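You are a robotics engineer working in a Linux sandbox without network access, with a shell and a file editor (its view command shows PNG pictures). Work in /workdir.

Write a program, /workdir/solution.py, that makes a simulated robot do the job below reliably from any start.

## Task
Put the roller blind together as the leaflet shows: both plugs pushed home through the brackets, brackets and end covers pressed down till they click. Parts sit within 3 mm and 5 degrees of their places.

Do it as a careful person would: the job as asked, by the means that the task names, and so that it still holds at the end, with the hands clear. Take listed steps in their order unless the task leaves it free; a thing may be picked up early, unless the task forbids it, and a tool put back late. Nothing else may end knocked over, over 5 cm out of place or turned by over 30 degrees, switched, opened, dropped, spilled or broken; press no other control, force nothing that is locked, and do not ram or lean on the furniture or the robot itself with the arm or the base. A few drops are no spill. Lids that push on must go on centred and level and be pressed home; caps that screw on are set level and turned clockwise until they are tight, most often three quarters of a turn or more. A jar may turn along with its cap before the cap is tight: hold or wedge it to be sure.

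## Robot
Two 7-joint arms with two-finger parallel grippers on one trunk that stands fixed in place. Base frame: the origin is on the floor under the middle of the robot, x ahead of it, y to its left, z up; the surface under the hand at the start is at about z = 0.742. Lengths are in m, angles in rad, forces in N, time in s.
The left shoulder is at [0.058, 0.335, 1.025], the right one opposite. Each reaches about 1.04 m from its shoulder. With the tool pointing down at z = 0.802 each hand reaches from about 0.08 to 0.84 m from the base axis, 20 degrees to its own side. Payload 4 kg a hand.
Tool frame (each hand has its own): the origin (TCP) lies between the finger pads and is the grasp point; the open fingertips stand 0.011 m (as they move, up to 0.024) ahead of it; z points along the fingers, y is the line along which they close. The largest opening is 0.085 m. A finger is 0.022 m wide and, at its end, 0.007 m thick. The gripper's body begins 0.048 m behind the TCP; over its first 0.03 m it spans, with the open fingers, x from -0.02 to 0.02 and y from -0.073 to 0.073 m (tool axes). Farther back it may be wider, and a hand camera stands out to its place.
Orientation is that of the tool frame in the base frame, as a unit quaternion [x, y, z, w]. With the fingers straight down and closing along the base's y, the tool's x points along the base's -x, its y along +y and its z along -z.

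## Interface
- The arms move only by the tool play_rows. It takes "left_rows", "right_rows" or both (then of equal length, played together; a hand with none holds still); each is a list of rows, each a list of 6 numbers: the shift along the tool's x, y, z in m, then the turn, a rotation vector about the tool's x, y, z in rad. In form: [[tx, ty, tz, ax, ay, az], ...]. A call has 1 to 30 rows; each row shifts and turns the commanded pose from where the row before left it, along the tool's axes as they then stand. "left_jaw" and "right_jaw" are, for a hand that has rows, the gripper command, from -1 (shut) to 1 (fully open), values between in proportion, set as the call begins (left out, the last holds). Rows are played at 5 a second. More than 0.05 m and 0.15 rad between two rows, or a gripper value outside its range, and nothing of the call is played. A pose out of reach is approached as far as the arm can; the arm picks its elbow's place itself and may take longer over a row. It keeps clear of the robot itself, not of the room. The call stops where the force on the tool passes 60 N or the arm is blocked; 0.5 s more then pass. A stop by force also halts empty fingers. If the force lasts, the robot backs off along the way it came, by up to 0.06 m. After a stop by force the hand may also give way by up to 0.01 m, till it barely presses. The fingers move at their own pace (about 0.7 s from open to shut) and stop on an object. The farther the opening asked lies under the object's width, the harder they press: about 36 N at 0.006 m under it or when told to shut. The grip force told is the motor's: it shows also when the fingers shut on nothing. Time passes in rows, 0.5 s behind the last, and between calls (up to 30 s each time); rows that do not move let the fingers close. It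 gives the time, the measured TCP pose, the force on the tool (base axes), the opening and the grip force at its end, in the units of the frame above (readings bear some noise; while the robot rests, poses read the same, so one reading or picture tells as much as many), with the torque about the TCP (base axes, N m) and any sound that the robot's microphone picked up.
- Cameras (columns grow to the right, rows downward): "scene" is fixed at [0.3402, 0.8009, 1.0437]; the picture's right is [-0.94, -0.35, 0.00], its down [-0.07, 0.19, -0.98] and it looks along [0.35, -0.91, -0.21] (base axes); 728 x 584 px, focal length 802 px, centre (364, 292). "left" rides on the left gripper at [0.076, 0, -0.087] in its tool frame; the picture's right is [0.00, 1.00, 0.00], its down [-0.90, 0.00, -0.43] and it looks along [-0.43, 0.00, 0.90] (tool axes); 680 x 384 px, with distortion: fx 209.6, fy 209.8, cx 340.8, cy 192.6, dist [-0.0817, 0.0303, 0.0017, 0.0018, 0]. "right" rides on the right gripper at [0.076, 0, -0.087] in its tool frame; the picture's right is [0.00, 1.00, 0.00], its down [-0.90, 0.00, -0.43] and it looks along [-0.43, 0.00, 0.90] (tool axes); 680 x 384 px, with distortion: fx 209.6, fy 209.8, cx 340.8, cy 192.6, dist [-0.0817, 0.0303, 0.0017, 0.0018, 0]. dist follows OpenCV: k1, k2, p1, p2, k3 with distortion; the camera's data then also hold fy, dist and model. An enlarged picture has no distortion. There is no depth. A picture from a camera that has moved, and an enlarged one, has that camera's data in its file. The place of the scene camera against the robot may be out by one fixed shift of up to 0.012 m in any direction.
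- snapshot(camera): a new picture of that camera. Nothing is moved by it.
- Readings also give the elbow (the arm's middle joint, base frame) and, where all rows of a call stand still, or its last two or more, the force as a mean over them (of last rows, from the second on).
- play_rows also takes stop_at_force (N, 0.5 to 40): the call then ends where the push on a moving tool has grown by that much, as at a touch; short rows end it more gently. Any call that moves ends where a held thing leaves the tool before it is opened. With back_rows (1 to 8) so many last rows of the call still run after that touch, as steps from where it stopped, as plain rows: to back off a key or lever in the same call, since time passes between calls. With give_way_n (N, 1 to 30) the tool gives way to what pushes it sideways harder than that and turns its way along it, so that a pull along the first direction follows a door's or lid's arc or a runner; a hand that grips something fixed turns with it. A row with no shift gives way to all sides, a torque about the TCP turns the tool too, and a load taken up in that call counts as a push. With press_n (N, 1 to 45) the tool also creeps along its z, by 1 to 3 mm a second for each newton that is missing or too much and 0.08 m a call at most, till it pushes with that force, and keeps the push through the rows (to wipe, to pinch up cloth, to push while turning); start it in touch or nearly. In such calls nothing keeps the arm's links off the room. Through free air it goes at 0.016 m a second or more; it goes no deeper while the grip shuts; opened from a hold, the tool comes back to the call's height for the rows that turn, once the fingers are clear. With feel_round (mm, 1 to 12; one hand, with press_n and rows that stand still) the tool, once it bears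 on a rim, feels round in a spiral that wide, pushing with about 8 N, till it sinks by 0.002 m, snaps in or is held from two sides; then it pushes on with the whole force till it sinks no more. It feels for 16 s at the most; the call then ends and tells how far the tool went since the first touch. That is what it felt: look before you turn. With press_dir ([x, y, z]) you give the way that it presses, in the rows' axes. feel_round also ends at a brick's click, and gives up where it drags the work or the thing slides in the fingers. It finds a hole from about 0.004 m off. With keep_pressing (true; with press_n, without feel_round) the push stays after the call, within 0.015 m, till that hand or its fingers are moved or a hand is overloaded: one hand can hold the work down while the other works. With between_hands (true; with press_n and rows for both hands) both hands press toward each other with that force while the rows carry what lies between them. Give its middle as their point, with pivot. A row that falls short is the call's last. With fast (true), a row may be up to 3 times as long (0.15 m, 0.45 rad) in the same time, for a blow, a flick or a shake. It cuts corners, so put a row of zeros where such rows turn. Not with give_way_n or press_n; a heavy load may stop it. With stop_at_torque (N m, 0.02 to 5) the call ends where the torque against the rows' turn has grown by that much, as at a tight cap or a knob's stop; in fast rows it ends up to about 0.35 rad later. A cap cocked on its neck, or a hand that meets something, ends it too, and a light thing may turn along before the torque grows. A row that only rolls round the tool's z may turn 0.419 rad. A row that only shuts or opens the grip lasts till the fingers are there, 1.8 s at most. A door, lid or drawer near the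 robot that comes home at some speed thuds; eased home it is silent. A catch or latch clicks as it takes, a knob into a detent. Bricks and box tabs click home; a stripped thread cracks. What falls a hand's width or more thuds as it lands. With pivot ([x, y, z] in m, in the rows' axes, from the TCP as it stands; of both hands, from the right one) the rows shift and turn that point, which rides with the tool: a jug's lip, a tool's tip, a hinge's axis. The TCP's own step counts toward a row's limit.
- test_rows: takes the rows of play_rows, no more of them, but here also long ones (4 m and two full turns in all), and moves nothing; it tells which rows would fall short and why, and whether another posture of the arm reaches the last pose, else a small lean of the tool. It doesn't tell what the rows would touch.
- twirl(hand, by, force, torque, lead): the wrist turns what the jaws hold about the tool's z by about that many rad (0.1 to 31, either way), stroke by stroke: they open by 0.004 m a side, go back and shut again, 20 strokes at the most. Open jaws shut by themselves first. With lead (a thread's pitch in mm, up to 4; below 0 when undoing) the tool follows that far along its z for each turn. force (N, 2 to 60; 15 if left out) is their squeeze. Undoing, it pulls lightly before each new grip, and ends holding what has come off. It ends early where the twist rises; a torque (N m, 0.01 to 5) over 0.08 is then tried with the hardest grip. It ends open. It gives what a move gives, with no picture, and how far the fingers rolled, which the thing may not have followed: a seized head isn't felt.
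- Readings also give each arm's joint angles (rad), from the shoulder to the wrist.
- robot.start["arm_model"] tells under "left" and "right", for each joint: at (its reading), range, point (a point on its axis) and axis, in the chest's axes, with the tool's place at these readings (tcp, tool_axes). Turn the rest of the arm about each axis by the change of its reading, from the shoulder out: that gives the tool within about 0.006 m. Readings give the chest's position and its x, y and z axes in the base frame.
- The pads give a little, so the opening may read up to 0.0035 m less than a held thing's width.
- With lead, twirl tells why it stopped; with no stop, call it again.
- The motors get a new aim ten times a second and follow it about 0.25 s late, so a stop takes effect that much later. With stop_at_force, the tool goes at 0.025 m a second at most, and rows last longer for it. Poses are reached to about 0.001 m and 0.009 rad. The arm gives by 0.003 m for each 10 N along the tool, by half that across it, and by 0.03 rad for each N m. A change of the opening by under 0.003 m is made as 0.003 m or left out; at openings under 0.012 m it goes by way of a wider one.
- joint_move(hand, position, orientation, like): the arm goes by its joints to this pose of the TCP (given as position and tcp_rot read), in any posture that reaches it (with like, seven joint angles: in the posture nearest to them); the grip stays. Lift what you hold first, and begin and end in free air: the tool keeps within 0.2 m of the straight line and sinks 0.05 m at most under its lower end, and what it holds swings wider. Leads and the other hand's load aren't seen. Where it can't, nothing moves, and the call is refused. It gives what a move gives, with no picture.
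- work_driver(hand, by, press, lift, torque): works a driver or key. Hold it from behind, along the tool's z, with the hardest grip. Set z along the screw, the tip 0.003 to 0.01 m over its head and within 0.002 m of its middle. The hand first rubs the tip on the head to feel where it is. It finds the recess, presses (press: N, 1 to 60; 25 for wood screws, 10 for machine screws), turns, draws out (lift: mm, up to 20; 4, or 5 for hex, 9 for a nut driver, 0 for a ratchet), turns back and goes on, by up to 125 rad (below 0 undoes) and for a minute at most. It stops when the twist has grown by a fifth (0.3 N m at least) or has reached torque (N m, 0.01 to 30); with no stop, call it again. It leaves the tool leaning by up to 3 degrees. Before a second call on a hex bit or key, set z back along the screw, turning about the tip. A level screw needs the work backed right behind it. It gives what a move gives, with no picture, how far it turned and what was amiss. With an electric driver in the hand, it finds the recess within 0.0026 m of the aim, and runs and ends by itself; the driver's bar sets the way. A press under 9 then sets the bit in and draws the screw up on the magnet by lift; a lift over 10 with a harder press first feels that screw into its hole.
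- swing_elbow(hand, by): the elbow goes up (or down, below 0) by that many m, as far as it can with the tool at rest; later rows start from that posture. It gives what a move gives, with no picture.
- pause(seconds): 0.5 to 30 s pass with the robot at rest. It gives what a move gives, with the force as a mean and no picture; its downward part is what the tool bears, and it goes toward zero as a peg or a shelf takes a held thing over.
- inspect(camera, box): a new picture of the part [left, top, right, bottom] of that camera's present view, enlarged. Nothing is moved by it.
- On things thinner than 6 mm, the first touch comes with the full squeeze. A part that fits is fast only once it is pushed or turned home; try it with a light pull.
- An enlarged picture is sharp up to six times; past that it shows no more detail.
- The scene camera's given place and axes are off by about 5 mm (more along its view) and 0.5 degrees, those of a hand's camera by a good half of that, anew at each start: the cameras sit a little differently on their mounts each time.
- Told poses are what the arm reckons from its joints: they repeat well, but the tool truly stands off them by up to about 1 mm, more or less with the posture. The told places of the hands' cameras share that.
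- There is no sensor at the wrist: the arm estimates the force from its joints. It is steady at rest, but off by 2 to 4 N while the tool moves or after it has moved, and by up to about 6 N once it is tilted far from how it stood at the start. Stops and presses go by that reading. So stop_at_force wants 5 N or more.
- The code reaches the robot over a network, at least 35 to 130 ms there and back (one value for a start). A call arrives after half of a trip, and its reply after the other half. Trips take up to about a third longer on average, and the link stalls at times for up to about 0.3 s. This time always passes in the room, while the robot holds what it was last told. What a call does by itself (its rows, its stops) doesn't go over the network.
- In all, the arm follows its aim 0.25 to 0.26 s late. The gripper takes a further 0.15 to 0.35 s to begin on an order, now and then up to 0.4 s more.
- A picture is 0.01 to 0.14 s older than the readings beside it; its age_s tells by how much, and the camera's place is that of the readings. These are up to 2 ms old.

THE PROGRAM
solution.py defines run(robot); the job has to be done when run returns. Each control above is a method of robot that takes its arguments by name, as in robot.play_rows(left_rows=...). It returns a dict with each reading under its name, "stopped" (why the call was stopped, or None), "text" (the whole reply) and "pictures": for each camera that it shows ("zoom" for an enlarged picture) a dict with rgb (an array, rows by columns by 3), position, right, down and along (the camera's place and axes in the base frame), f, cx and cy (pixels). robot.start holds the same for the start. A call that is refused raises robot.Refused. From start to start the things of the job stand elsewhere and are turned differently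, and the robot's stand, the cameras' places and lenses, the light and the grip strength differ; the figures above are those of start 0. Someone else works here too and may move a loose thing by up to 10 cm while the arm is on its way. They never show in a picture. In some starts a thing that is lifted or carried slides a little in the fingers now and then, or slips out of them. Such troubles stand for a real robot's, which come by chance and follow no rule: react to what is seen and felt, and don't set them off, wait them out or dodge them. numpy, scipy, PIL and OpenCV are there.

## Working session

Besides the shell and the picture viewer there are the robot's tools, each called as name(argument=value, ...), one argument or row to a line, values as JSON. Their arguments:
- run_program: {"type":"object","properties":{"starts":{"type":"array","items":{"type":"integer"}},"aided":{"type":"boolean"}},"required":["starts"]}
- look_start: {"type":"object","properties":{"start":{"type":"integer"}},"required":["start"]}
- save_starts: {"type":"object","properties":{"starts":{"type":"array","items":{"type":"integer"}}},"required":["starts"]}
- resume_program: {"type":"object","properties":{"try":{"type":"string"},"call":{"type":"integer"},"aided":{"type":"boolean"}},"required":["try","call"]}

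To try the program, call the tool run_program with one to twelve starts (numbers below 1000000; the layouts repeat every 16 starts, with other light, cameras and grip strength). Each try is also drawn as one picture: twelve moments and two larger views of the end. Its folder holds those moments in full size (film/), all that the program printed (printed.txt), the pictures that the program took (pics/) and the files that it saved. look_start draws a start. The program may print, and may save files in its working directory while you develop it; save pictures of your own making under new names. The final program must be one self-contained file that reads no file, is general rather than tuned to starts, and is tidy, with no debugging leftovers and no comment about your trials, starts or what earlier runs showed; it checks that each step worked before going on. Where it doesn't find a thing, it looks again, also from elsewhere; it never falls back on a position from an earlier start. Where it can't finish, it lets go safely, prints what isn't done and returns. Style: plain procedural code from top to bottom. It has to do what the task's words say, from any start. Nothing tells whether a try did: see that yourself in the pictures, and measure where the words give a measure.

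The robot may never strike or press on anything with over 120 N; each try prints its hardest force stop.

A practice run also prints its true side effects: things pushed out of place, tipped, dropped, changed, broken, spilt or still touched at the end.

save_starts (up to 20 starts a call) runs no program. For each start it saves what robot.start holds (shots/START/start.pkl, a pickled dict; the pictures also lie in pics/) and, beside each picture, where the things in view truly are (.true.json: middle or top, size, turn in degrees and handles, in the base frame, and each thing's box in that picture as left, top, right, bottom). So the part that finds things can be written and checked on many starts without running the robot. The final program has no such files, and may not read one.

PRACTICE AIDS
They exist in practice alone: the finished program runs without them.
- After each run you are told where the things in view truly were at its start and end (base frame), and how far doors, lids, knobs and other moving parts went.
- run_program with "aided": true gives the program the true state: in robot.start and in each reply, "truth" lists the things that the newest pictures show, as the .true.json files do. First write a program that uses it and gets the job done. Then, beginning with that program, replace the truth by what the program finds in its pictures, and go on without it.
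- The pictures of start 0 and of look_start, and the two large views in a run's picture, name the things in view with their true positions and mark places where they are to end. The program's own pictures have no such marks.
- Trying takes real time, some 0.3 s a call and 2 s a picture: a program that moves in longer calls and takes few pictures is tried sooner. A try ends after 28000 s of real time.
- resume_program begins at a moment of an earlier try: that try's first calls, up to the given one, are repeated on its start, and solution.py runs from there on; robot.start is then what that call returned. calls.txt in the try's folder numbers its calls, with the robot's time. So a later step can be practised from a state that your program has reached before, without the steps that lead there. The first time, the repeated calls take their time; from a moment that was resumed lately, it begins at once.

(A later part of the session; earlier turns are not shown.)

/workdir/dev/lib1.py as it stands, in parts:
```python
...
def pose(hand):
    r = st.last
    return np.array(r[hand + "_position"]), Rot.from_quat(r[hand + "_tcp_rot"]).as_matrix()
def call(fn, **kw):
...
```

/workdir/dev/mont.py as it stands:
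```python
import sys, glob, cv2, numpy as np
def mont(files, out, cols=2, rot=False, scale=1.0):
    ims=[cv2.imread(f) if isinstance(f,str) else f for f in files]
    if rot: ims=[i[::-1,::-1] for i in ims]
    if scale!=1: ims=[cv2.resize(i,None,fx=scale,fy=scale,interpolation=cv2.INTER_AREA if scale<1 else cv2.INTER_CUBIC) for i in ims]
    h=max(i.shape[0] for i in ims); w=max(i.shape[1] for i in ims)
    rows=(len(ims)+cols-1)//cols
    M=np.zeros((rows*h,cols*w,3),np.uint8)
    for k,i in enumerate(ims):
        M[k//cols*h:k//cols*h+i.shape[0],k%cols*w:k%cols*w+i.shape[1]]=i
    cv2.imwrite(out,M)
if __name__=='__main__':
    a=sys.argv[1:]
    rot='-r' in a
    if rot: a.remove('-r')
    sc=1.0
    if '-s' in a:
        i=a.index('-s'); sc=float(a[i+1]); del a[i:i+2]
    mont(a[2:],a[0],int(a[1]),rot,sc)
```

run_program(
  starts=[0],
)

```text
start 0: the program ran to its end; ended at 127 s after 63 calls; force stops 0; side effects: none; picture: runs/005_start0/film.png
truly, at the start (base frame, m): blind rail middle [0.646, 0.036, 0.751], turned -90.0 degrees; blind roller middle [0.504, 0.071, 0.77], turned -98.0 degrees; spring plug middle [0.691, 0.341, 0.759], turned -157.0 degrees; idle plug middle [0.654, -0.238, 0.759], turned -104.0 degrees; blind bracket middle [0.746, 0.218, 0.773], turned -84.0 degrees; blind bracket middle [0.751, 0.168, 0.773], turned -84.0 degrees; end cover middle [0.737, 0.049, 0.755], turned 159.0 degrees; end cover middle [0.731, -0.165, 0.755], turned 45.0 degrees; plug rest middle [0.529, -0.2, 0.75], turned -93.0 degrees; plug rest middle [0.561, 0.321, 0.75], turned 87.0 degrees; roller rest middle [0.504, 0.071, 0.748], turned -98.0 degrees; backup power module middle [0.505, -0.351, 0.761], turned -93.0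 degrees; data module middle [0.595, -0.356, 0.761], turned -93.0 degrees; switch module middle [0.684, -0.362, 0.761], turned -93.0 degrees; bracket rest middle [0.748, 0.193, 0.748], turned -84.0 degrees; network module middle [0.5, -0.431, 0.761], turned -93.0 degrees
truly, at the end (base frame, m): blind rail middle [0.646, 0.036, 0.751], turned -90.0 degrees; blind roller middle [0.504, 0.071, 0.77], turned -98.0 degrees; spring plug middle [0.691, 0.341, 0.759], turned -157.0 degrees; idle plug middle [0.654, -0.238, 0.759], turned -104.0 degrees; blind bracket middle [0.746, 0.218, 0.773], turned -84.0 degrees; blind bracket middle [0.751, 0.168, 0.773], turned -84.0 degrees; end cover middle [0.737, 0.049, 0.755], turned 159.0 degrees; end cover middle [0.731, -0.165, 0.755], turned 45.0 degrees; plug rest middle [0.529, -0.2, 0.75], turned -93.0 degrees; backup power module middle [0.505, -0.351, 0.761], turned -93.0 degrees; roller rest middle [0.504, 0.071, 0.748], turned -98.0 degrees; data module middle [0.595, -0.356, 0.761], turned -93.0 degrees; plug rest middle [0.561, 0.321, 0.75], turned 87.0 degrees; network module middle [0.5, -0.431, 0.761], turned -93.0 degrees; power module middle [0.59, -0.436, 0.761], turned -93.0 degrees; switch module middle [0.684, -0.362, 0.761], turned -93.0 degrees
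 t 84.0
right [ 0.59  -0.133  0.827] yaw 180 err [-0.  -0.1  0.2] [ 0.22 -0.21  0.13] None [0.403, 0.723, 0.026, 1.573, 0.073, 0.681, -0.436] t 86.1
   cam in tool [ 76.58  -0.44 -86.69] [-0.03 -0.02 -0.03]
right [ 0.646 -0.09   0.836] yaw 90 err [-0.1  0.4  0. ] [-0.16  0.32  0.16] None [0.55, 0.974, 0.387, 1.016, -0.339, 1.213, -1.768] t 90.0
   cam in tool [ 7.665e+01  1.000e-02 -8.679e+01] [0.04 0.05 0.01]
right [ 0.646 -0.176  0.836] yaw 270 err [-0.2 -0.2  0. ] [-0.   -0.16 -0.32] None [0.094, 0.918, -0.346, 1.157, 0.307, 1.112, 1.119] t 96.2
   cam in tool [ 76.8   -0.39 -86.9 ] [-0.07 -0.08 -0.08]
too low [ 0.56173964 -0.133       0.7894401 ]
right [ 0.61  -0.139  0.839] yaw 120 err [ 0.5 -0.6 -0.4] [-0.19  0.31  0.39] None [-0.016, 0.761, -0.138, 1.634, -0.707, 0.66, -0.569] t 101.6
   cam in tool [ 76.56  -0.35 -86.91] [0.08 0.02 0.02]
right [ 0.61  -0.127  0.839] yaw 240 err [-0.3  0.4  0.9] [-0.08 -0.15 -0.06] None [0.677, 0.958, 0.119, 1.162, 0.463, 1.223, 0.241] t 106.4
   cam in tool [ 76.31  -0.32 -86.61] [-0.05  0.11 -0.03]
right [ 0.656 -0.165  0.819] yaw 180 err [-0.5 -0.4 -0.5] [ 0.16 -0.07 -0.2 ] None [0.44, 0.744, 0.161, 1.681, 0.11, 0.311, -0.445] t 109.6
   cam in tool [ 76.6   -0.73 -87.04] [-0.01  0.03 -0.03]
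too low [ 0.66245908 -0.22790252  0.78758697]
too low [ 0.66245908 -0.10209748  0.78758697]
too low [ 0.63857916 -0.165       0.78927657]
right [ 0.597 -0.228  0.828] yaw 166 err [ 0.   0.3 -0.3] [ 0.24 -0.17  0.05] None [0.257, 0.67, 0.073, 1.693, -0.014, 0.572, -0.436] t 111.4
   cam in tool [ 76.87  -0.58 -87.07] [-0.04 -0.07 -0.  ]
right [ 0.627 -0.28   0.835] yaw 256 err [ 0.3  0.2 -0.3] [-0.24  0.17  0.09] None [-0.119, 0.738, -0.361, 1.585, 0.436, 0.686, 0.881] t 115.2
   cam in tool [ 7.662e+01  4.000e-02 -8.664e+01] [-0.06 -0.06  0.1 ]
too low [ 0.57852673 -0.27042096  0.79734992]
too low [ 0.57852673 -0.20557904  0.79734992]
right [ 0.424 -0.087  0.851] yaw 172 err [ 0.2 -0.1  0. ] [-0.24  0.01  0.04] None [0.768, 0.48, 0.145, 1.972, 0.077, 0.557, -0.846] t 118.9
   cam in tool [ 76.75  -0.53 -86.68] [-0.03 -0.01  0.06]
right [ 0.474 -0.156  0.846] yaw 262 err [-0.2  0.  -0.1] [ 0.31 -0.07 -0.19] None [-0.218, 0.654, -0.649, 1.868, 0.206, 0.649, 0.962] t 122.7
   cam in tool [ 76.85  -0.34 -86.76] [ 0.07 -0.07 -0.1 ]
right [ 0.425 -0.144  0.835] yaw 172 err [ 0.9 -0.2 -0.4] [-0.1  -0.07  0.  ] None [-0.675, 0.855, -0.925, 2.265, -0.546, 0.098, 0.421] t 126.5
   cam in tool [ 76.65  -0.23 -86.62] [ 0.   -0.07  0.04]
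```

```bash
cd /workdir; ls runs/005_start0; cat runs/005_start0/printed.txt | cut -c1-900
```

```text
calls.txt
film
film.png
log.pkl
pics
printed.txt
solution.py
{'stopped': None, 'text': 'left hand would fall short: row 2, 3, 4, 5 (row 2: joint 4, 7 at its end (1 is at the shoulder); short by 0.209 m and 0.0 rad; another posture of the arm reaches the last pose)', 'left hand would fall short': 'row 2, 3, 4, 5 (row 2: joint 4, 7 at its end (1 is at the shoulder); short by 0.209 m and 0.0 rad; another posture of the arm reaches the last pose)', 'pictures': {}}
{'stopped': None, 'text': 'every row is in reach', 'every row is in reach': '', 'pictures': {}}
{'stopped': None, 'text': 'left hand would fall short: row 1 (row 1: the arm would meet the other arm; short by 0.034 m and 0.0 rad; no clear posture reaches the last pose from here; it does with the tool turned by [-0.262, 0.0, 0.0] rad about the base axes)', 'left hand would fall short': 'row 1 (row 1: the arm would meet the other arm; short by 0.034 m and 0.0 rad; no clear posture reaches the last pose from here; it does with the tool turned by [-0.262, 0.0, 0.0] rad about the base axes)', 'pictures': {}}
right [ 0.42 -0.3   1.  ] yaw 180 err [-0.5 -0.1  0.8] [-0.24 -0.12  0.1 ] None [0.086, 0.075, -0.01, 1.95, 0.023, 0.967, -0.105] t 5.9
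left [0.42 0.3  1.  ] yaw 180 err [ 0.2  0.7 -0.3] [-0.23 -0.01 -0.02] None [-0.056, 0.084, -0.154, 1.944, 0.028, 0.963, -0.11] t 11.7
right [ 0.45 -0.45  1.  ] yaw 180 err [-0.1 -1.  -0.8] [ 0.14  0.1  -0.33] None [-0.213, 0.188, 0.155, 1.82, -0.099, 0.998, 0.407] t 13.2
left [0.59  0.205 0.827] yaw 180 err [-0.7  0.8 -0.1] [0.23 0.24 0.02] None [0.194, 0.691, -0.096, 1.651, 0.182, 0.646, -0.4] t 15.8
   cam in tool [ 75.1   -0.17 -86.83] [-0.04  0.09 -0.05]
left [0.646 0.248 0.836] yaw 90 err [ 0.4 -0.1  0. ] [ 0.08 -0.24  0.16] None [-0.117, 0.927, -0.539, 1.218, 0.478, 1.115, 1.119] t 19.6
   cam in tool [ 7.548e+01 -5.000e-02 -8.681e+01] [ 0.   -0.   -0.07]
left [0.646 0.162 0.836] yaw 270 err [-0.4  0.6  0.7] [-0.32  0.    0.  ] None [0.377, 0.897, 0.22, 1.152, -0.199, 1.11, -1.719] t 25.9
   cam in tool [ 75.31   0.1  -86.53] [-0.02 -0.11  0.03]
too low [0.56173964 0.205      0.7894401 ]
left [0.61  0.199 0.839] yaw 120 err [-0.4 -0.6 -0.1] [-0.04  0.18  0.1 ] None [0.464, 0.887, -0.103, 1.335, 0.682, 1.159, 0.155] t 31.3
   cam in tool [ 75.2    0.19 -86.85] [0.03 0.09 0.03]
left [0.61  0.211 0.839] yaw 240 err [ 0.8 -0.4  0.4] [ 0.38 -0.01 -0.44] None [-0.304, 0.792, -0.384, 1.63, -0.428, 0.648, -0.663] t 36.3
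   cam in tool [ 75.27  -0.34 -86.72] [ 0.    0.07 -0.11]
left [0.669 0.227 0.841] yaw 30 err [-0.7  0.8  0.1] [ 0.17 -0.15  0.63] None [-0.225, 0.965, -0.84, 1.335, 0.864, 1.026, 1.861] t 43.9
   cam in tool [ 74.99   0.21 -86.74] [0.1  0.12 0.  ]
left [0.61  0.205 0.839] yaw 180 err [0.7 0.2 0.3] [-0.14 -0.07 -0.57] None [0.072, 0.874, -0.283, 1.225, 0.209, 1.154, -0.347] t 49.3
   cam in tool [ 74.93   0.38 -86.76] [-0.06  0.04  0.01]
left [0.654 0.189 0.824] yaw 186 err [-0.3  0.2 -0.4] [-0.08  0.09  0.19] None [0.682, 0.763, 0.501, 1.963, 0.375, -0.194, -0.925] t 52.0
   cam in tool [ 75.2    0.13 -86.72] [ 0.04 -0.01 -0.04]
left [0.688 0.264 0.826] yaw 130 err [ 0.1 -0.3 -0.3] [-0.06  0.07 -0.01] None [-0.782, 1.314, -1.318, 1.592, 1.168, 0.649, 0.215] t 55.3
   cam in tool [ 75.    -0.25 -86.34] [-0.11  0.01  0.04]
left [0.715 0.275 0.833] yaw 96 err [-0.7 -0.1 -0.7] [ 0.13 -0.15 -0.05] None [-0.73, 1.401, -1.452, 1.382, 1.126, 0.902, 0.932] t 57.5
   cam in tool [ 74.93  -0.19 -86.86] [ 0.04  0.09 -0.03]
left [0.686 0.21  0.859] yaw 240 err [ 0.2 -0.   1.2] [-0.11  0.02  0.23] None [-0.576, 0.991, -0.935, 1.616, 0.525, 0.379, -1.393] t 62.7
   cam in tool [ 75.15   0.14 -86.75] [0.07 0.04 0.02]
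left [0.636 0.324 0.829] yaw 203 err [ 0.3  0.5 -0.3] [-0.4   0.2  -0.08] None [-0.429, 0.874, -0.771, 1.557, 0.827, 0.824, -1.031] t 65.4
   cam in tool [ 7.530e+01  5.000e-02 -8.666e+01] [0.   0.03 0.06]
left [0.658 0.381 0.834] yaw 113 err [ 0.3 -0.4  0.5] [ 0.4  -0.09 -0.08] None [-0.618, 1.044, -1.079, 1.457, 1.093, 1.047, 0.52] t 69.2
   cam in tool [ 75.43  -0.2  -86.39] [ 0.02  0.   -0.12]
too low [0.61552673 0.30857904 0.79734992]
too low [0.61552673 0.37342096 0.79734992]
left [0.472 0.241 0.851] yaw 172 err [-0.2  0.3 -0.1] [-0.01 -0.    0.06] None [-0.398, 0.639, -0.923, 2.028, 0.911, 0.733, -0.949] t 72.0
   cam in tool [ 7.520e+01 -8.000e-02 -8.668e+01] [-0.05 -0.02 -0.02]
left [0.534 0.298 0.846] yaw 82 err [ 0.8  0.1 -0.6] [-0.15  0.06 -0.19] None [-0.777, 1.157, -1.401, 1.67, 0.972, 1.189, 0.953] t 75.8
   cam in tool [ 75.42   0.14 -87.  ] [-0.01  0.05  0.01]
left [0.474 0.294 0.827] yaw 172 err [-0.5  0.2  0.3] [ 0.21 -0.29 -0.08] None [-1.136, 1.166, -1.222, 2.0, 0.606, 0.597, -0.094] t 79.7
   cam in tool [ 75.6   -0.09 -86.52] [-0.09  0.06 -0.01]
left [0.45 0.45 1.  ] yaw 180 err [0.6 0.  0.2] [ 0.01  0.33 -0.11] None [-1.253, 0.513, -1.349, 1.782, 0.56, 1.136, -0.241] t 81.7
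right [ 0.5  -0.2   0.95] yaw 180 err [ 0.   1.1 -0.2] [ 0.02  0.1  -0.23] None [0.323, 0.356, 0.007, 1.761, 0.058, 0.883, -0.354] t 84.0
right [ 0.59  -0.133  0.827] yaw 180 err [-0.  -0.1  0.2] [ 0.22 -0.21  0.13] None [0.403, 0.723, 0.026, 1.573, 0.073, 0.681, -0.436] t 86.1
   cam in tool [ 76.58  -0.44 -86.69] [-0.03 -0.02 -0.03]
right [ 0.646 -0.09   0.836] yaw 90 err [-0.1  0.4  0. ] [-0.16  0.32  0.16] None [0.55, 0.974, 0.387, 1.016, -0.339, 1.213, -1.768] t 90.0
   cam in tool [ 7.665e+01  1.000e-02 -8.679e+01] [0.04 0.05 0.01]
right [ 0.646 -0.176  0.836] yaw 270 err [-0.2 -0.2  0. ] [-0.   -0.16 -0.32] None [0.094, 0.918, -0.346, 1.157, 0.307, 1.112, 1.119] t 96.2
   cam in tool [ 76.8   -0.39 -86.9 ] [-0.07 -0.08 -0.08]
too low [ 0.56173964 -0.133       0.7894401 ]
right [ 0.61  -0.139  0.839] yaw 120 err [ 0.5 -0.6 -0.4] [-0.19  0.31  0.39] None [-0.016, 0.761, -0.138, 1.634, -0.707, 0.66, -0.569] t 101.6
   cam in tool [ 76.56  -0.35 -86.91] [0.08 0.02 0.02]
right [ 0.61  -0.127  0.839] yaw 240 err [-0.3  0.4  0.9] [-0.08 -0.15 -0.06] None [0.677, 0.958, 0.119, 1.162, 0.463, 1.223, 0.241] t 106.4
   cam in tool [ 76.31  -0.32 -86.61] [-0.05  0.11 -0.03]
right [ 0.656 -0.165  0.819] yaw 180 err [-0.5 -0.4 -0.5] [ 0.16 -0.07 -0.2 ] None [0.44, 0.744, 0.161, 1.681, 0.11, 0.311, -0.445] t 109.6
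   cam in tool [ 76.6   -0.73 -87.04] [-0.01  0.03 -0.03]
too low [ 0.66245908 -0.22790252  0.78758697]
too low [ 0.66245908 -0.10209748  0.78758697]
too low [ 0.63857916 -0.165       0.78927657]
right [ 0.597 -0.228  0.828] yaw 166 err [ 0.   0.3 -0.3] [ 0.24 -0.17  0.05] None [0.257, 0.67, 0.073, 1.693, -0.014, 0.572, -0.436] t 111.4
   cam in tool [ 76.87  -0.58 -87.07] [-0.04 -0.07 -0.  ]
right [ 0.627 -0.28   0.835] yaw 256 err [ 0.3  0.2 -0.3] [-0.24  0.17  0.09] None [-0.119, 0.738, -0.361, 1.585, 0.436, 0.686, 0.881] t 115.2
   cam in tool [ 7.662e+01  4.000e-02 -8.664e+01] [-0.06 -0.06  0.1 ]
too low [ 0.57852673 -0.27042096  0.79734992]
too low [ 0.57852673 -0.20557904  0.79734992]
right [ 0.424 -0.087  0.851] yaw 172 err [ 0.2 -0.1  0. ] [-0.24  0.01  0.04] None [0.768, 0.48, 0.145, 1.972, 0.077, 0.557, -0.846] t 118.9
   cam in tool [ 76.75  -0.53 -86.68] [-0.03 -0.01  0.06]
right [ 0.474 -0.156  0.846] yaw 262 err [-0.2  0.  -0.1] [ 0.31 -0.07 -0.19] None [-0.218, 0.654, -0.649, 1.868, 0.206, 0.649, 0.962] t 122.7
   cam in tool [ 76.85  -0.34 -86.76] [ 0.07 -0.07 -0.1 ]
right [ 0.425 -0.144  0.835] yaw 172 err [ 0.9 -0.2 -0.4] [-0.1  -0.07  0.  ] None [-0.675, 0.855, -0.925, 2.265, -0.546, 0.098, 0.421] t 126.5
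   cam in tool [ 76.65  -0.23 -86.62] [ 0.   -0.07  0.04]
```

```bash
cd /workdir; python3 - <<'E'
import pickle, sys; sys.path.insert(0,'dev')
from mont import mont
L=pickle.load(open('runs/005_start0/log.pkl','rb'))
print([(i,l['tag']) for i,l in enumerate(L)])
mont([L[i]['pic']['rgb'][...,::-1] for i in (0,3,8,9,11,12,22,23)],'dev/m.png',2)
E
```

```text
[(0, 'railL'), (1, 'railL'), (2, 'railL'), (3, 'railL'), (4, 'railL'), (5, 'railL'), (6, 'railL'), (7, 'brackets'), (8, 'brackets'), (9, 'brackets'), (10, 'brackets'), (11, 'spring'), (12, 'spring'), (13, 'rollerL'), (14, 'rollerL'), (15, 'rollerL'), (16, 'railR'), (17, 'railR'), (18, 'railR'), (19, 'railR'), (20, 'railR'), (21, 'cover'), (22, 'idle'), (23, 'idle'), (24, 'rollerR'), (25, 'rollerR'), (26, 'rollerR')]
```

View /workdir/dev/m.png

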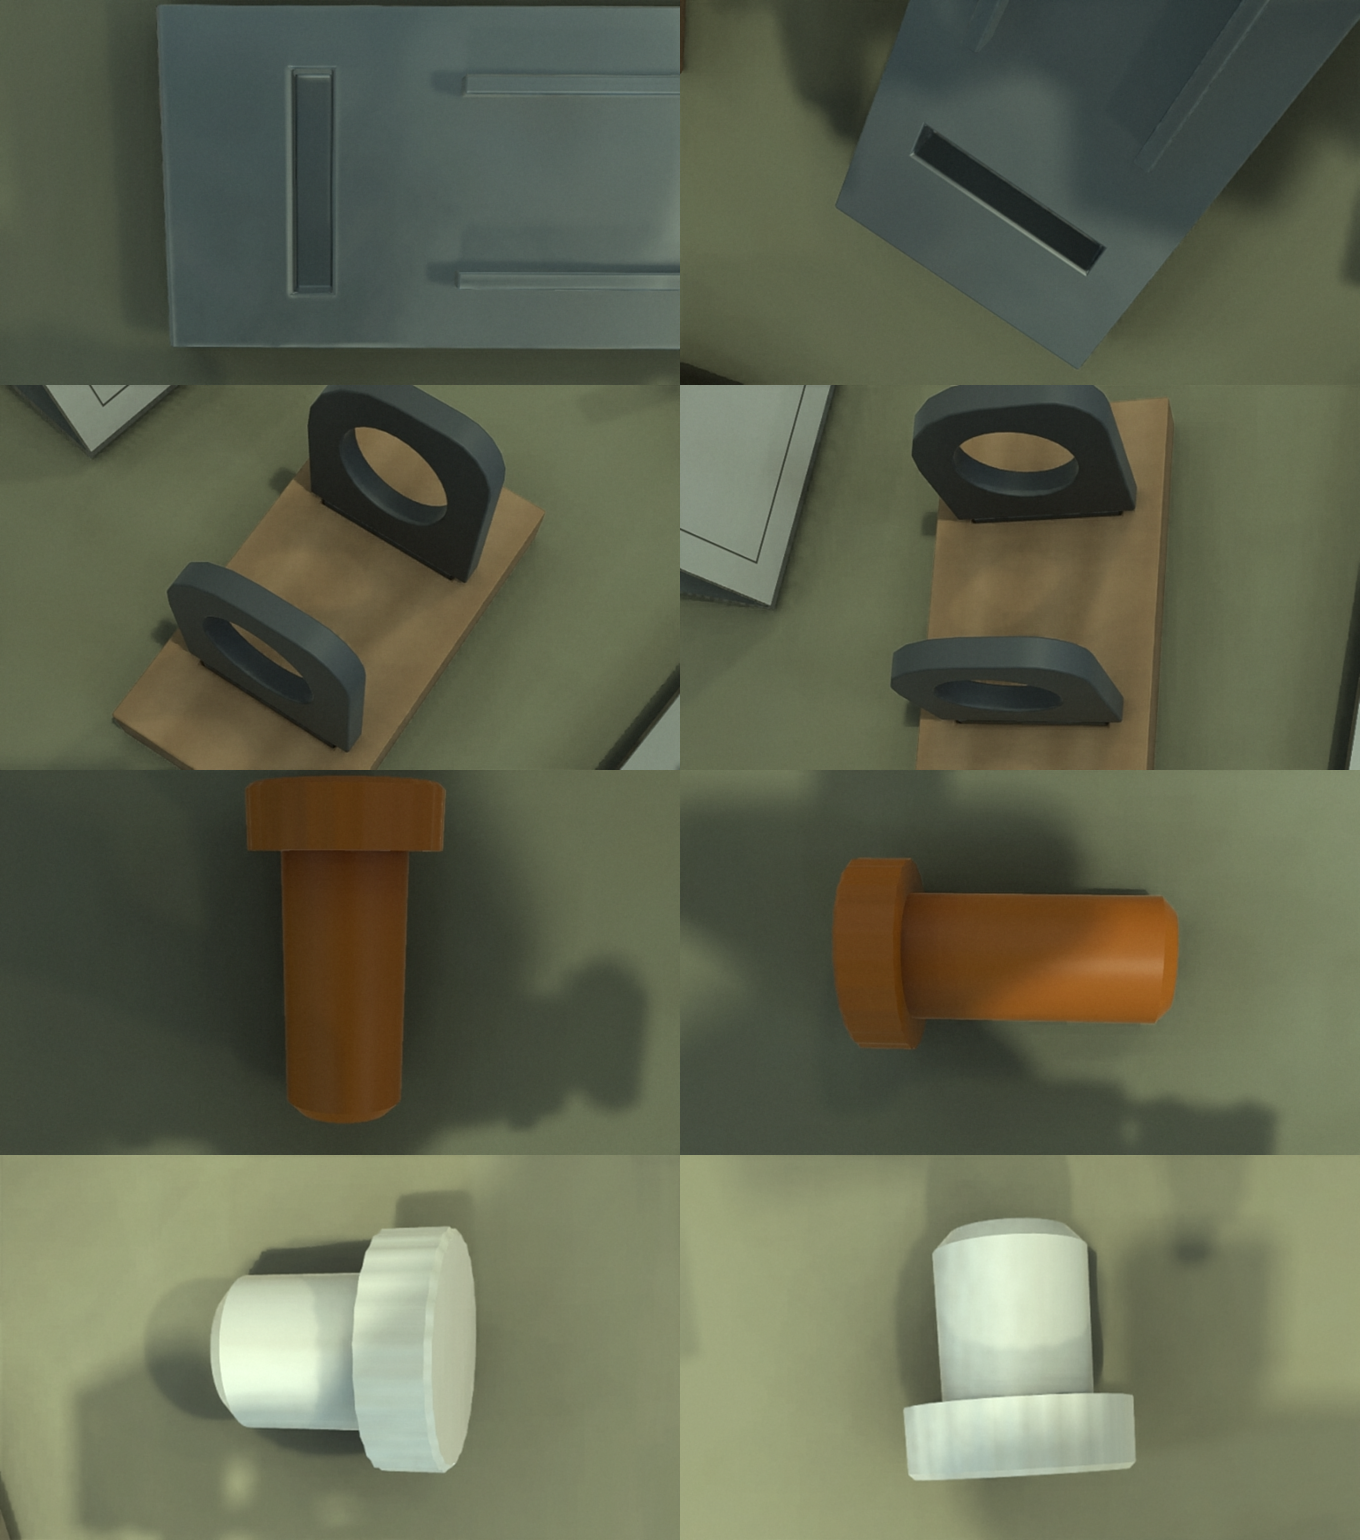

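```bash
cd /workdir; mkdir -p src; cat > src/a_head.py <<'E'
"""Puts the roller blind together: brackets, roller, spring plug, idle plug, end covers.

Parts are found by fitting their edges to enlarged pictures of the hand cameras. Poses are
4 x 4 matrices in the base frame, lengths are in m, angles in rad and forces in N.
"""
from types import SimpleNamespace as Record

import cv2
import numpy as np
from scipy import ndimage
from scipy.spatial.transform import Rotation

MM = 0.001
DEG = np.pi / 180
X, Y, Z = np.eye(3)
HANDS = ("left", "right")
OTHER = {"left": "right", "right": "left"}


class Failed(Exception):
    """A step could not be done."""


# ---------------------------------------------------------------- geometry

def rot(vector):
    return Rotation.from_rotvec(vector).as_matrix()


def rotvec(matrix):
    return Rotation.from_matrix(matrix).as_rotvec()


def frame(place=(0, 0, 0), axes=np.eye(3)):
    pose = np.eye(4)
    pose[:3, :3], pose[:3, 3] = axes, place
    return pose


def inv(pose):
    return frame(-pose[:3, :3].T @ pose[:3, 3], pose[:3, :3].T)


def apply(pose, points):
    return np.asarray(points) @ pose[:3, :3].T + pose[:3, 3]


def shifted(pose, by):
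    return frame(pose[:3, 3] + by, pose[:3, :3])


def unit(vectors):
    return vectors / (np.linalg.norm(vectors, axis=-1, keepdims=True) + 1e-12)


def wrap(angle):
    return (angle + np.pi) % (2 * np.pi) - np.pi


def heading(vector):
    return np.arctan2(vector[1], vector[0])


def apart(a, b):
    """The distance and the angle between two poses."""
    return np.linalg.norm(a[:3, 3] - b[:3, 3]), np.linalg.norm(rotvec(a[:3, :3].T @ b[:3, :3]))

E
cat > src/b_shapes.py <<'E'

# ---------------------------------------------------------------- shapes of the parts

def loft(rings, caps=(True, True)):
    """Edges of the skin over polygons that follow each other along x.

    An edge is (start, end, normal of one face, normal of the other). Polygons that run
    counter-clockwise in y and z make a body, clockwise ones a hole.
    """
    rings = np.array(rings, float)
    ahead = np.roll(rings, -1, axis=1)
    faces = unit(np.cross(ahead[:-1] - rings[:-1], rings[1:] - rings[:-1]))
    edges = []
    for j in range(rings.shape[1]):
        sides = [-X, *faces[:, j], X]
        for i in range(len(rings)):
            if (i > 0 or caps[0]) and (i < len(rings) - 1 or caps[1]):
                edges.append((rings[i, j], ahead[i, j], sides[i], sides[i + 1]))
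            if i > 0:
                edges.append((rings[i - 1, j], rings[i, j], faces[i - 1, j - 1], faces[i - 1, j]))
    return edges


def prism(outline, start, end, caps=(True, True)):
    return loft([[(x, *corner) for corner in outline] for x in (start, end)], caps)


def circle(radius, height=0.0):
    angles = np.arange(40) * np.pi / 20
    return np.c_[radius * np.cos(angles), height + radius * np.sin(angles)]


def lathe(profile, caps=(True, True)):
    return loft([[(x, *corner) for corner in circle(radius)] for x, radius in profile], caps)


def block(low, high):
    return prism([(low[1], low[2]), (high[1], low[2]), (high[1], high[2]), (low[1], high[2])], low[0], high[0])


def brick(low, high):
    """A convex solid: the normals and the offsets of its faces."""
    return np.r_[np.eye(3), -np.eye(3)], np.r_[high, np.negative(low)]


def drum(start, end, radius):
    normals = np.c_[np.zeros(20), circle(1.0)[::2]]
    return np.r_[normals, [X, -X]], np.r_[np.full(20, 0.987 * radius), end, -start]


def shape(edges, solids, spacing=2.0):
    """Points along the edges, and the solids that may hide them. Takes mm, gives m."""
    rows = []
    for start, end, first, second in edges:
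        length = np.linalg.norm(end - start)
        count = max(1, round(length / spacing + 0.01))
        rows += [np.r_[start + (end - start) * (k + 0.5) / count, (end - start) / length, first, second, length / count]
                 for k in range(count)]
    rows = np.array(rows)
    return Record(points=rows[:, :3] * MM, tangents=rows[:, 3:6], first=rows[:, 6:9], second=rows[:, 9:12],
                  lengths=rows[:, 12] * MM, sharp=np.sum(rows[:, 6:9] * rows[:, 9:12], axis=1) < 0.8,
                  solids=[(normals, offsets * MM) for normals, offsets in solids])


def rail_shape(length=200.0, width=28.0, height=14.0, slot=175.0, slot_x=3.5, slot_y=18.5):
    """Origin in the middle of the top face, x along the rail."""
    edges = block((-length, -width, -height), (length, width, 0))
    for x in (-slot, slot):
        corners = np.array([(x - slot_x, -slot_y, 0), (x + slot_x, -slot_y, 0), (x + slot_x, slot_y, 0), (x - slot_x, slot_y, 0)])
        edges += [(corners[k - 1], corners[k], Z, Z) for k in range(4)]
    return shape(edges, [brick((-length, -width, -height), (length, width, 0))])


def bracket_shape(thick=3.0, width=22.0, height=46.0, corner=13.0, hole=13.5, axis=24.0, tab=18.0, depth=8.0):
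    """Origin in the middle between its shoulders, x through the hole, z up."""
    arc = [(width - corner + corner * np.cos(a), height - corner + corner * np.sin(a)) for a in np.linspace(0, np.pi / 2, 7)]
    half = [(tab, -depth), (tab, 0), (width, 0), *arc]
    edges = prism(half + [(-y, z) for y, z in half[::-1]], -thick, thick) + prism(circle(hole, axis)[::-1], -thick, thick)
    solids = [brick((-thick, -tab, -depth), (thick, tab, axis - hole)), brick((-thick, hole, 0), (thick, width, height - corner)),
              brick((-thick, -width, 0), (thick, -hole, height - corner)), brick((-thick, -hole, axis + hole), (thick, hole, height - 1))]
    return shape(edges, solids, 1.5)


def rest_shape(length=50.0, width=28.0, height=12.0):
    """The block that the brackets stand in. Origin in the middle of the top face."""
    low, high = (-length, -width, -height), (length, width, 0)
    return shape(block(low, high), [brick(low, high)])


def plug_shape(length, shaft=12.7, head=19.3, thick=12.0, lead=3.0, tip=9.7):
    """Origin in the middle of the head's inner face, x toward the tip."""
    edges = lathe([(-thick, head - 0.8), (0.8 - thick, head), (0, head)])
    edges += lathe([(0, shaft), (length - lead, shaft), (length, tip)], (False, True))
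    return shape(edges, [drum(0.8 - thick, 0, head), drum(0, length - lead, shaft)], 1.5)


def roller_shape(length=171.0, cloth=161.0, radius=22.0, tube=15.0):
    """Origin in the middle, x along the tube."""
    edges = lathe([(-cloth, radius), (cloth, radius)])
    edges += lathe([(-length, tube), (-cloth, tube)]) + lathe([(cloth, tube), (length, tube)])
    return shape(edges, [drum(-cloth, cloth, radius), drum(-length, length, tube)], 2.5)


def cover_shape(thick=12.5, width=25.5, height=25.5, gap=17.0, roof=15.0, wall=2.5, lip=2.5):
    """Origin in the middle, x along the rail, z toward the closed end."""
    half = [(gap, roof), (gap, -height), (width, -height), (width, height)]
    face = half + [(-y, z) for y, z in half[::-1]]
    edges = [edge for edge in prism(face, -thick, thick) if edge[0][0] == edge[1][0] or abs(edge[0][1]) > gap + 1]
    solids = [brick((-thick, -width, height - wall), (thick, width, height))]
    for side in (-1, 1):
        span = sorted((side * (width - wall), side * width))
        solids.append(brick((-thick, span[0], -height), (thick, span[1], height)))
        x = sorted((side * (thick - lip), side * thick))
        solids += [brick((x[0], -width, roof), (x[1], width, height)), brick((x[0], gap, -height), (x[1], width, height)),
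                   brick((x[0], -width, -height), (x[1], -gap, height))]
    return shape(edges, solids, 1.5)

E
cat > src/c_fit.py <<'E'

# ---------------------------------------------------------------- fitting shapes to pictures

def make_view(hand, picture, tool, gap):
    """An enlarged picture as brightness and two colour contrasts, with its camera."""
    logs = np.log(cv2.GaussianBlur(picture["rgb"].astype(np.float32), (0, 0), 0.8) + 12)
    red, green, blue = np.moveaxis(logs, 2, 0)
    image = np.dstack([logs.mean(axis=2), 3 * (blue - (red + green) / 2), 2 * (red - green)])
    axes = Rotation.from_matrix(np.array([picture["right"], picture["down"], picture["along"]]).T).as_matrix()
    return Record(hand=hand, image=image, told=frame(picture["position"], axes), f=picture["f"],
                  centre=np.array([picture["cx"], picture["cy"]]) - PIXEL_MIDDLE, tool=tool, gap=gap, hiders=[])


def camera_of(view):
    return view.told @ state.mount[view.hand]


def pixels(view, points):
    """Where points given in the camera's axes lie in the picture."""
    return points[..., :2] / np.maximum(points[..., 2:], 1e-3) * view.f + view.centre


def sample(image, where):
    flat = where.reshape(-1, 2).astype(np.float32)
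    grid = np.pad(flat, ((0, -len(flat) % 512), (0, 0))).reshape(-1, 512, 2)
    values = cv2.remap(image, grid, None, cv2.INTER_LINEAR, borderMode=cv2.BORDER_REPLICATE)
    return values.reshape(-1, *image.shape[2:])[:len(flat)].reshape(*where.shape[:-1], *image.shape[2:])


def in_picture(view, where, margin):
    return np.all((where > margin) & (where < np.array(view.image.shape[1::-1]) - 1 - margin), axis=-1)


def hidden(points, eye, solids, margin):
    """Which points lie behind one of the solids, these grown by margin."""
    covered = np.zeros(len(points), bool)
    for normals, offsets in solids:
        room = offsets + margin - points @ normals.T
        rate = (eye - points) @ normals.T
        crossing = room / np.where(np.abs(rate) < 1e-12, 1e-12, rate)
        enter = np.where(rate < 0, crossing, 0).max(axis=1)
        leave = np.where(rate >= 0, crossing, 1).min(axis=1)
        covered |= np.maximum(enter, 0) < np.minimum(leave, 1)
    return covered


def outline(form, pose, view, occluded=True):
    """The edge points of a shape that the view shows, with their normals in the picture.

    The normal of a point on the silhouette points out of the shape.
    """
    camera = camera_of(view)
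    to_camera = inv(camera) @ pose
    eye = inv(to_camera)[:3, 3]
    sight = unit(eye - form.points)
    first, second = np.sum(sight * form.first, axis=1), np.sum(sight * form.second, axis=1)
    rim = first * second < 0
    seen = apply(to_camera, form.points)
    keep = (rim | form.sharp & (np.minimum(first, second) > 0) | (first == second) & (first > 0.1)) & (seen[:, 2] > 0.03)
    index = np.flatnonzero(keep & (in_picture(view, pixels(view, seen), 4) | (not occluded)))
    index = index[~hidden(form.points[index], eye, form.solids, -0.15 * MM)]
    for solids, place, margin in view.hiders if occluded else []:
        index = index[~hidden(apply(inv(place) @ pose, form.points[index]), apply(inv(place), camera[:3, 3]), solids, margin)]
    across = np.cross(sight[index], form.tangents[index])
    lengths = form.lengths[index] * np.linalg.norm(across, axis=1)
    across *= np.where(np.sum(across * (form.first + form.second)[index], axis=1) < 0, -1, 1)[:, None]
    normals = unit((across @ to_camera[:3, :3].T)[:, :2])
    return Record(index=index, seen=seen[index], where=pixels(view, seen[index]), normals=normals,
                  lengths=lengths, rim=rim[index])


def find_edges(form, pose, view, tolerance):
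    """Looks across each edge of a shape for the edge in the picture, about tolerance far."""
    edge = outline(form, pose, view)
    if len(edge.index) < 5:
        return None
    scale = view.f / np.median(edge.seen[:, 2])
    spread = max(tolerance * scale, 1.0)
    steps = np.arange(-int(2 * spread + 3), int(2 * spread + 3) + 1)
    along = edge.normals[:, ::-1] * [1, -1] * max(0.35 * MM * scale, 0.7)
    where = edge.where[:, None] + steps[None, :, None] * edge.normals[:, None]
    profile = sum(sample(view.image, where + k * along[:, None]) for k in (-1, 0, 1)) / 3
    slope = np.linalg.norm(np.gradient(ndimage.gaussian_filter1d(profile, 0.6 + 0.06 * spread, axis=1), axis=1), axis=2)
    slope *= in_picture(view, where, 1)
    left, middle, right = slope[:, :-2], slope[:, 1:-1], slope[:, 2:]
    merit = (middle >= left) * (middle > right) * middle ** 2 / (middle + 0.08) ** 1.5 * np.exp(-0.5 * (steps[1:-1] / spread) ** 2)
    rows, best = np.arange(len(merit)), merit.argmax(axis=1)
    left, middle, right = left[rows, best], middle[rows, best], right[rows, best]
    offset = steps[1:-1][best] + np.clip(0.5 * (right - left) / np.maximum(2 * middle - left - right, 1e-6), -1, 1)
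    target = edge.where + offset[:, None] * edge.normals
    edge.planes = unit(np.c_[edge.normals, -np.sum(edge.normals * (target - view.centre), axis=1) / view.f])
    edge.strength = (merit.max(axis=1) > 0) * middle ** 2 / (middle ** 2 + 0.025 ** 2)
    edge.noise = np.hypot(0.15 * MM, 0.5 / scale)
    edge.miss = np.abs(offset) / scale
    return edge


def fit(form, pose, views, spread, axes=np.eye(3), start=2 * MM, calibrate=False):
    """Moves a shape till its edges lie on those in the views.

    spread tells how far it may be from the given pose, along and about the given axes. With
    calibrate, the mounts of the views' cameras are corrected too. The result holds the pose,
    its uncertainty, the length of edge in view and the share of it that was found.
    """
    given, basis = pose, np.kron(np.eye(2), axes.T)
    prior = np.zeros((18, 18))
    prior[:6, :6] = basis.T @ np.diag(1 / np.square(spread)) @ basis
    prior[6:, 6:] = np.diag(1 / np.square(np.tile([3 * MM] * 3 + [0.4 * DEG] * 3, 2) * (1 if calibrate else 1e-4)))
    mounts = dict(state.mount)
    tolerances = [start * 0.6 ** k for k in range(12) if start * 0.6 ** k > 0.35 * MM] + [0.35 * MM] * 2
    for tolerance in tolerances:
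        found = [(view, edge) for view in views if (edge := find_edges(form, pose, view, tolerance))]
        for _ in range(3):
            errors = [np.r_[now[:3, 3] - then[:3, 3], rotvec(now[:3, :3] @ then[:3, :3].T)]
                      for now, then in [(pose, given)] + [(state.mount[hand], mounts[hand]) for hand in HANDS]]
            normal, pull = prior.copy(), prior @ np.concatenate(errors)
            for view, edge in found:
                camera = camera_of(view)
                arms = form.points[edge.index] @ pose[:3, :3].T
                seen = apply(inv(camera), arms + pose[:3, 3])
                miss = np.sum(seen * edge.planes, axis=1)
                planes = edge.planes @ camera[:3, :3].T
                rates = np.zeros((len(miss), 18))
                rates[:, :6] = np.c_[planes, np.cross(arms, planes)]
                column = 6 + 6 * HANDS.index(view.hand)
                rates[:, column:column + 6] = -np.c_[edge.planes, np.cross(seen, edge.planes)]
                weights = edge.strength * edge.lengths / (8 * MM) / edge.noise ** 2
                weights /= (1 + (miss / max(0.8 * tolerance, 1.5 * edge.noise)) ** 2) ** 2
                normal += rates.T @ (rates * weights[:, None])
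                pull += rates.T @ (weights * miss)
            step = -np.linalg.solve(normal, pull)
            pose = frame(pose[:3, 3] + step[:3], rot(step[3:6]) @ pose[:3, :3])
            for hand, change in zip(HANDS, step[6:].reshape(2, 6)):
                if calibrate:
                    state.mount[hand] = state.mount[hand] @ frame(change[:3], rot(change[3:]))
    length = sum(edge.lengths.sum() for _, edge in found)
    matched = sum(np.sum(edge.lengths * edge.strength * np.exp(-0.5 * (edge.miss / (2 * edge.noise)) ** 2)) for _, edge in found)
    return Record(pose=pose, length=length, share=matched / max(length, 0.02),
                  doubt=np.sqrt(np.diag(basis @ np.linalg.inv(normal)[:6, :6] @ basis.T)))

E
cat > dev/vis.py <<'E'
import sys, pickle, glob, json
sys.path.insert(0, '/workdir/dev')
from mont import mont
for f in sorted(glob.glob('/workdir/src/[a-y]_*.py')): exec(compile(open(f).read(), f, 'exec'))
if 'state' not in globals():
    state = Record(); PIXEL_MIDDLE = 0.5
state.mount = {h: np.eye(4) for h in HANDS}
np.set_printoptions(suppress=True, precision=2, linewidth=170)
def to_bgr(view):
    l, b, r = np.moveaxis(view.image, 2, 0); b = b / 3; r = r / 2
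    m = l - b / 3
    return np.clip(np.exp(np.dstack([m + b, m - r / 2, m + r / 2])) - 12, 0, 255).astype(np.uint8)
def draw(view, items, gain=1.0):
    im = np.clip(to_bgr(view) * gain, 0, 255).astype(np.uint8).copy()
    for form, pose in items:
        e = outline(form, pose, view)
        for w, rim in zip(e.where, e.rim):
            cv2.circle(im, (int(w[0] * 16), int(w[1] * 16)), 16, (0, 0, 255) if rim else (0, 255, 255), -1, cv2.LINE_AA, 4)
    return im
def show(T): return '%s %s' % (np.round(T[:3, 3] * 1e3, 2), np.round(Rotation.from_matrix(T[:3, :3]).as_euler('ZYX', degrees=True), 2))
def fit_dims(maker, dims, groups, spread, fixed={}, iters=5, tol=0.6 * MM, mounts=False):
    """groups: list of [pose, views]; the dims are shared"""
    names = list(dims); d = np.array([dims[k] for k in names], float)
    for it in range(iters):
        form = maker(**dict(zip(names, d)), **fixed)
        for g in groups: g[0] = fit(form, g[0], g[1], spread, start=tol, calibrate=mounts).pose
        dP = []
        for k in range(len(d)):
            e = d.copy(); e[k] += 1e-4
            dP.append((maker(**dict(zip(names, e)), **fixed).points - form.points) / 1e-4)
        n = len(d) + 6 * len(groups)
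        H = np.diag(np.r_[np.full(len(d), 1 / 2.0 ** 2), np.tile(1 / np.square(spread), len(groups))]); b = np.zeros(n)
        for gi, (pose, views) in enumerate(groups):
            for v in views:
                e = find_edges(form, pose, v, tol)
                if e is None: continue
                cam = camera_of(v); arms = form.points[e.index] @ pose[:3, :3].T
                miss = np.sum(apply(inv(cam), arms + pose[:3, 3]) * e.planes, 1); pl = e.planes @ cam[:3, :3].T
                J = np.zeros((len(miss), n))
                for k in range(len(d)): J[:, k] = np.sum(dP[k][e.index] @ pose[:3, :3].T * pl, 1)
                J[:, len(d) + 6 * gi:len(d) + 6 * gi + 6] = np.c_[pl, np.cross(arms, pl)]
                w = e.strength * e.lengths / (8 * MM) / e.noise ** 2 / (1 + (miss / tol) ** 2) ** 2
                H += J.T @ (J * w[:, None]); b += J.T @ (w * miss)
        d -= np.linalg.solve(H, b)[:len(d)]
    sd = np.sqrt(np.diag(np.linalg.inv(H)))
    print(' '.join('%s=%.2f(%.2f)' % (k, v, s) for k, v, s in zip(names, d, sd)))
    return maker(**dict(zip(names, d)), **fixed)
E
cat > dev/t1.py <<'E'
exec(open('/workdir/dev/vis.py').read())
L = pickle.load(open('/workdir/runs/005_start0/log.pkl', 'rb'))
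V = [make_view(l['hand'], l['pic'], frame(l['p'], l['R']), 0.085) for l in L]
rail = rail_shape()
T = frame([0.646, 0.036, 0.756], rot(Z * -90 * DEG))
vs = [v for v, l in zip(V, L) if l['tag'].startswith('rail')]
sp = np.array([5 * MM] * 3 + [0.02 * DEG, 0.02 * DEG, 2 * DEG])
r = fit(rail, T, vs, sp, start=5 * MM, calibrate=True)
r = fit(rail, r.pose, vs, sp, start=1 * MM, calibrate=True)
print(show(r.pose), r.share, r.doubt * 1e3)
for h in HANDS: print(h, show(state.mount[h]))
for v in vs:
    q = fit(rail, r.pose, [v], sp * [1, 1, 1, 1, 1, 1], start=1 * MM)
    end = np.array([-0.175 if v.hand == 'left' else 0.175, 0, 0])
    print(v.hand, (apply(q.pose, end) - apply(r.pose, end)) * 1e3, round(q.share, 2), np.degrees(rotvec(q.pose[:3, :3] @ r.pose[:3, :3].T))[2].round(2))
g = [[r.pose, [v]] for v in vs]
rail2 = fit_dims(rail_shape, dict(length=200, height=14, slot_x=3.5, slot_y=18.5), g, sp)
mont([draw(v, [(rail2, p)], 1.4) for p, (v,) in g[:4] + g[8:10]], '/workdir/dev/m.png', 2)
pickle.dump(state.mount, open('/workdir/dev/mount0.pkl', 'wb'))
E
time python3 dev/t1.py
```

```text
[645.92  35.02 755.03] [-90.38  -0.05   0.  ] 0.7295535352731819 [0.02 0.03 0.08 0.28 0.35 0.11]
left [ 0.48  1.47 -3.27] [ 0.27  0.05 -0.07]
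right [ 0.54  1.57 -5.77] [ 0.23  0.06 -0.2 ]
left [-0.02 -0.54  0.41] 0.89 -0.03
left [-0.   -0.06  0.17] 0.94 0.12
left [-0.01  0.2  -0.02] 0.91 -0.05
left [-0.09 -0.54 -0.25] 0.88 -0.01
left [ 0.    0.01 -0.05] 0.81 -0.02
left [-0.01 -0.16  0.79] 0.78 -0.01
left [ 1.33 -0.51  2.87] 0.94 0.03
right [0.03 1.21 0.5 ] 0.93 0.01
right [-0.11  0.71  0.05] 0.91 0.02
right [0.   1.79 0.11] 0.91 0.0
right [0.17 0.17 0.08] 0.84 0.17
right [ 0.05  2.13 -0.34] 0.95 0.04
length=200.38(0.04) height=11.25(0.17) slot_x=3.57(0.02) slot_y=18.50(0.04)
real	0m2.776s
user	0m2.262s
sys	0m0.293s
```

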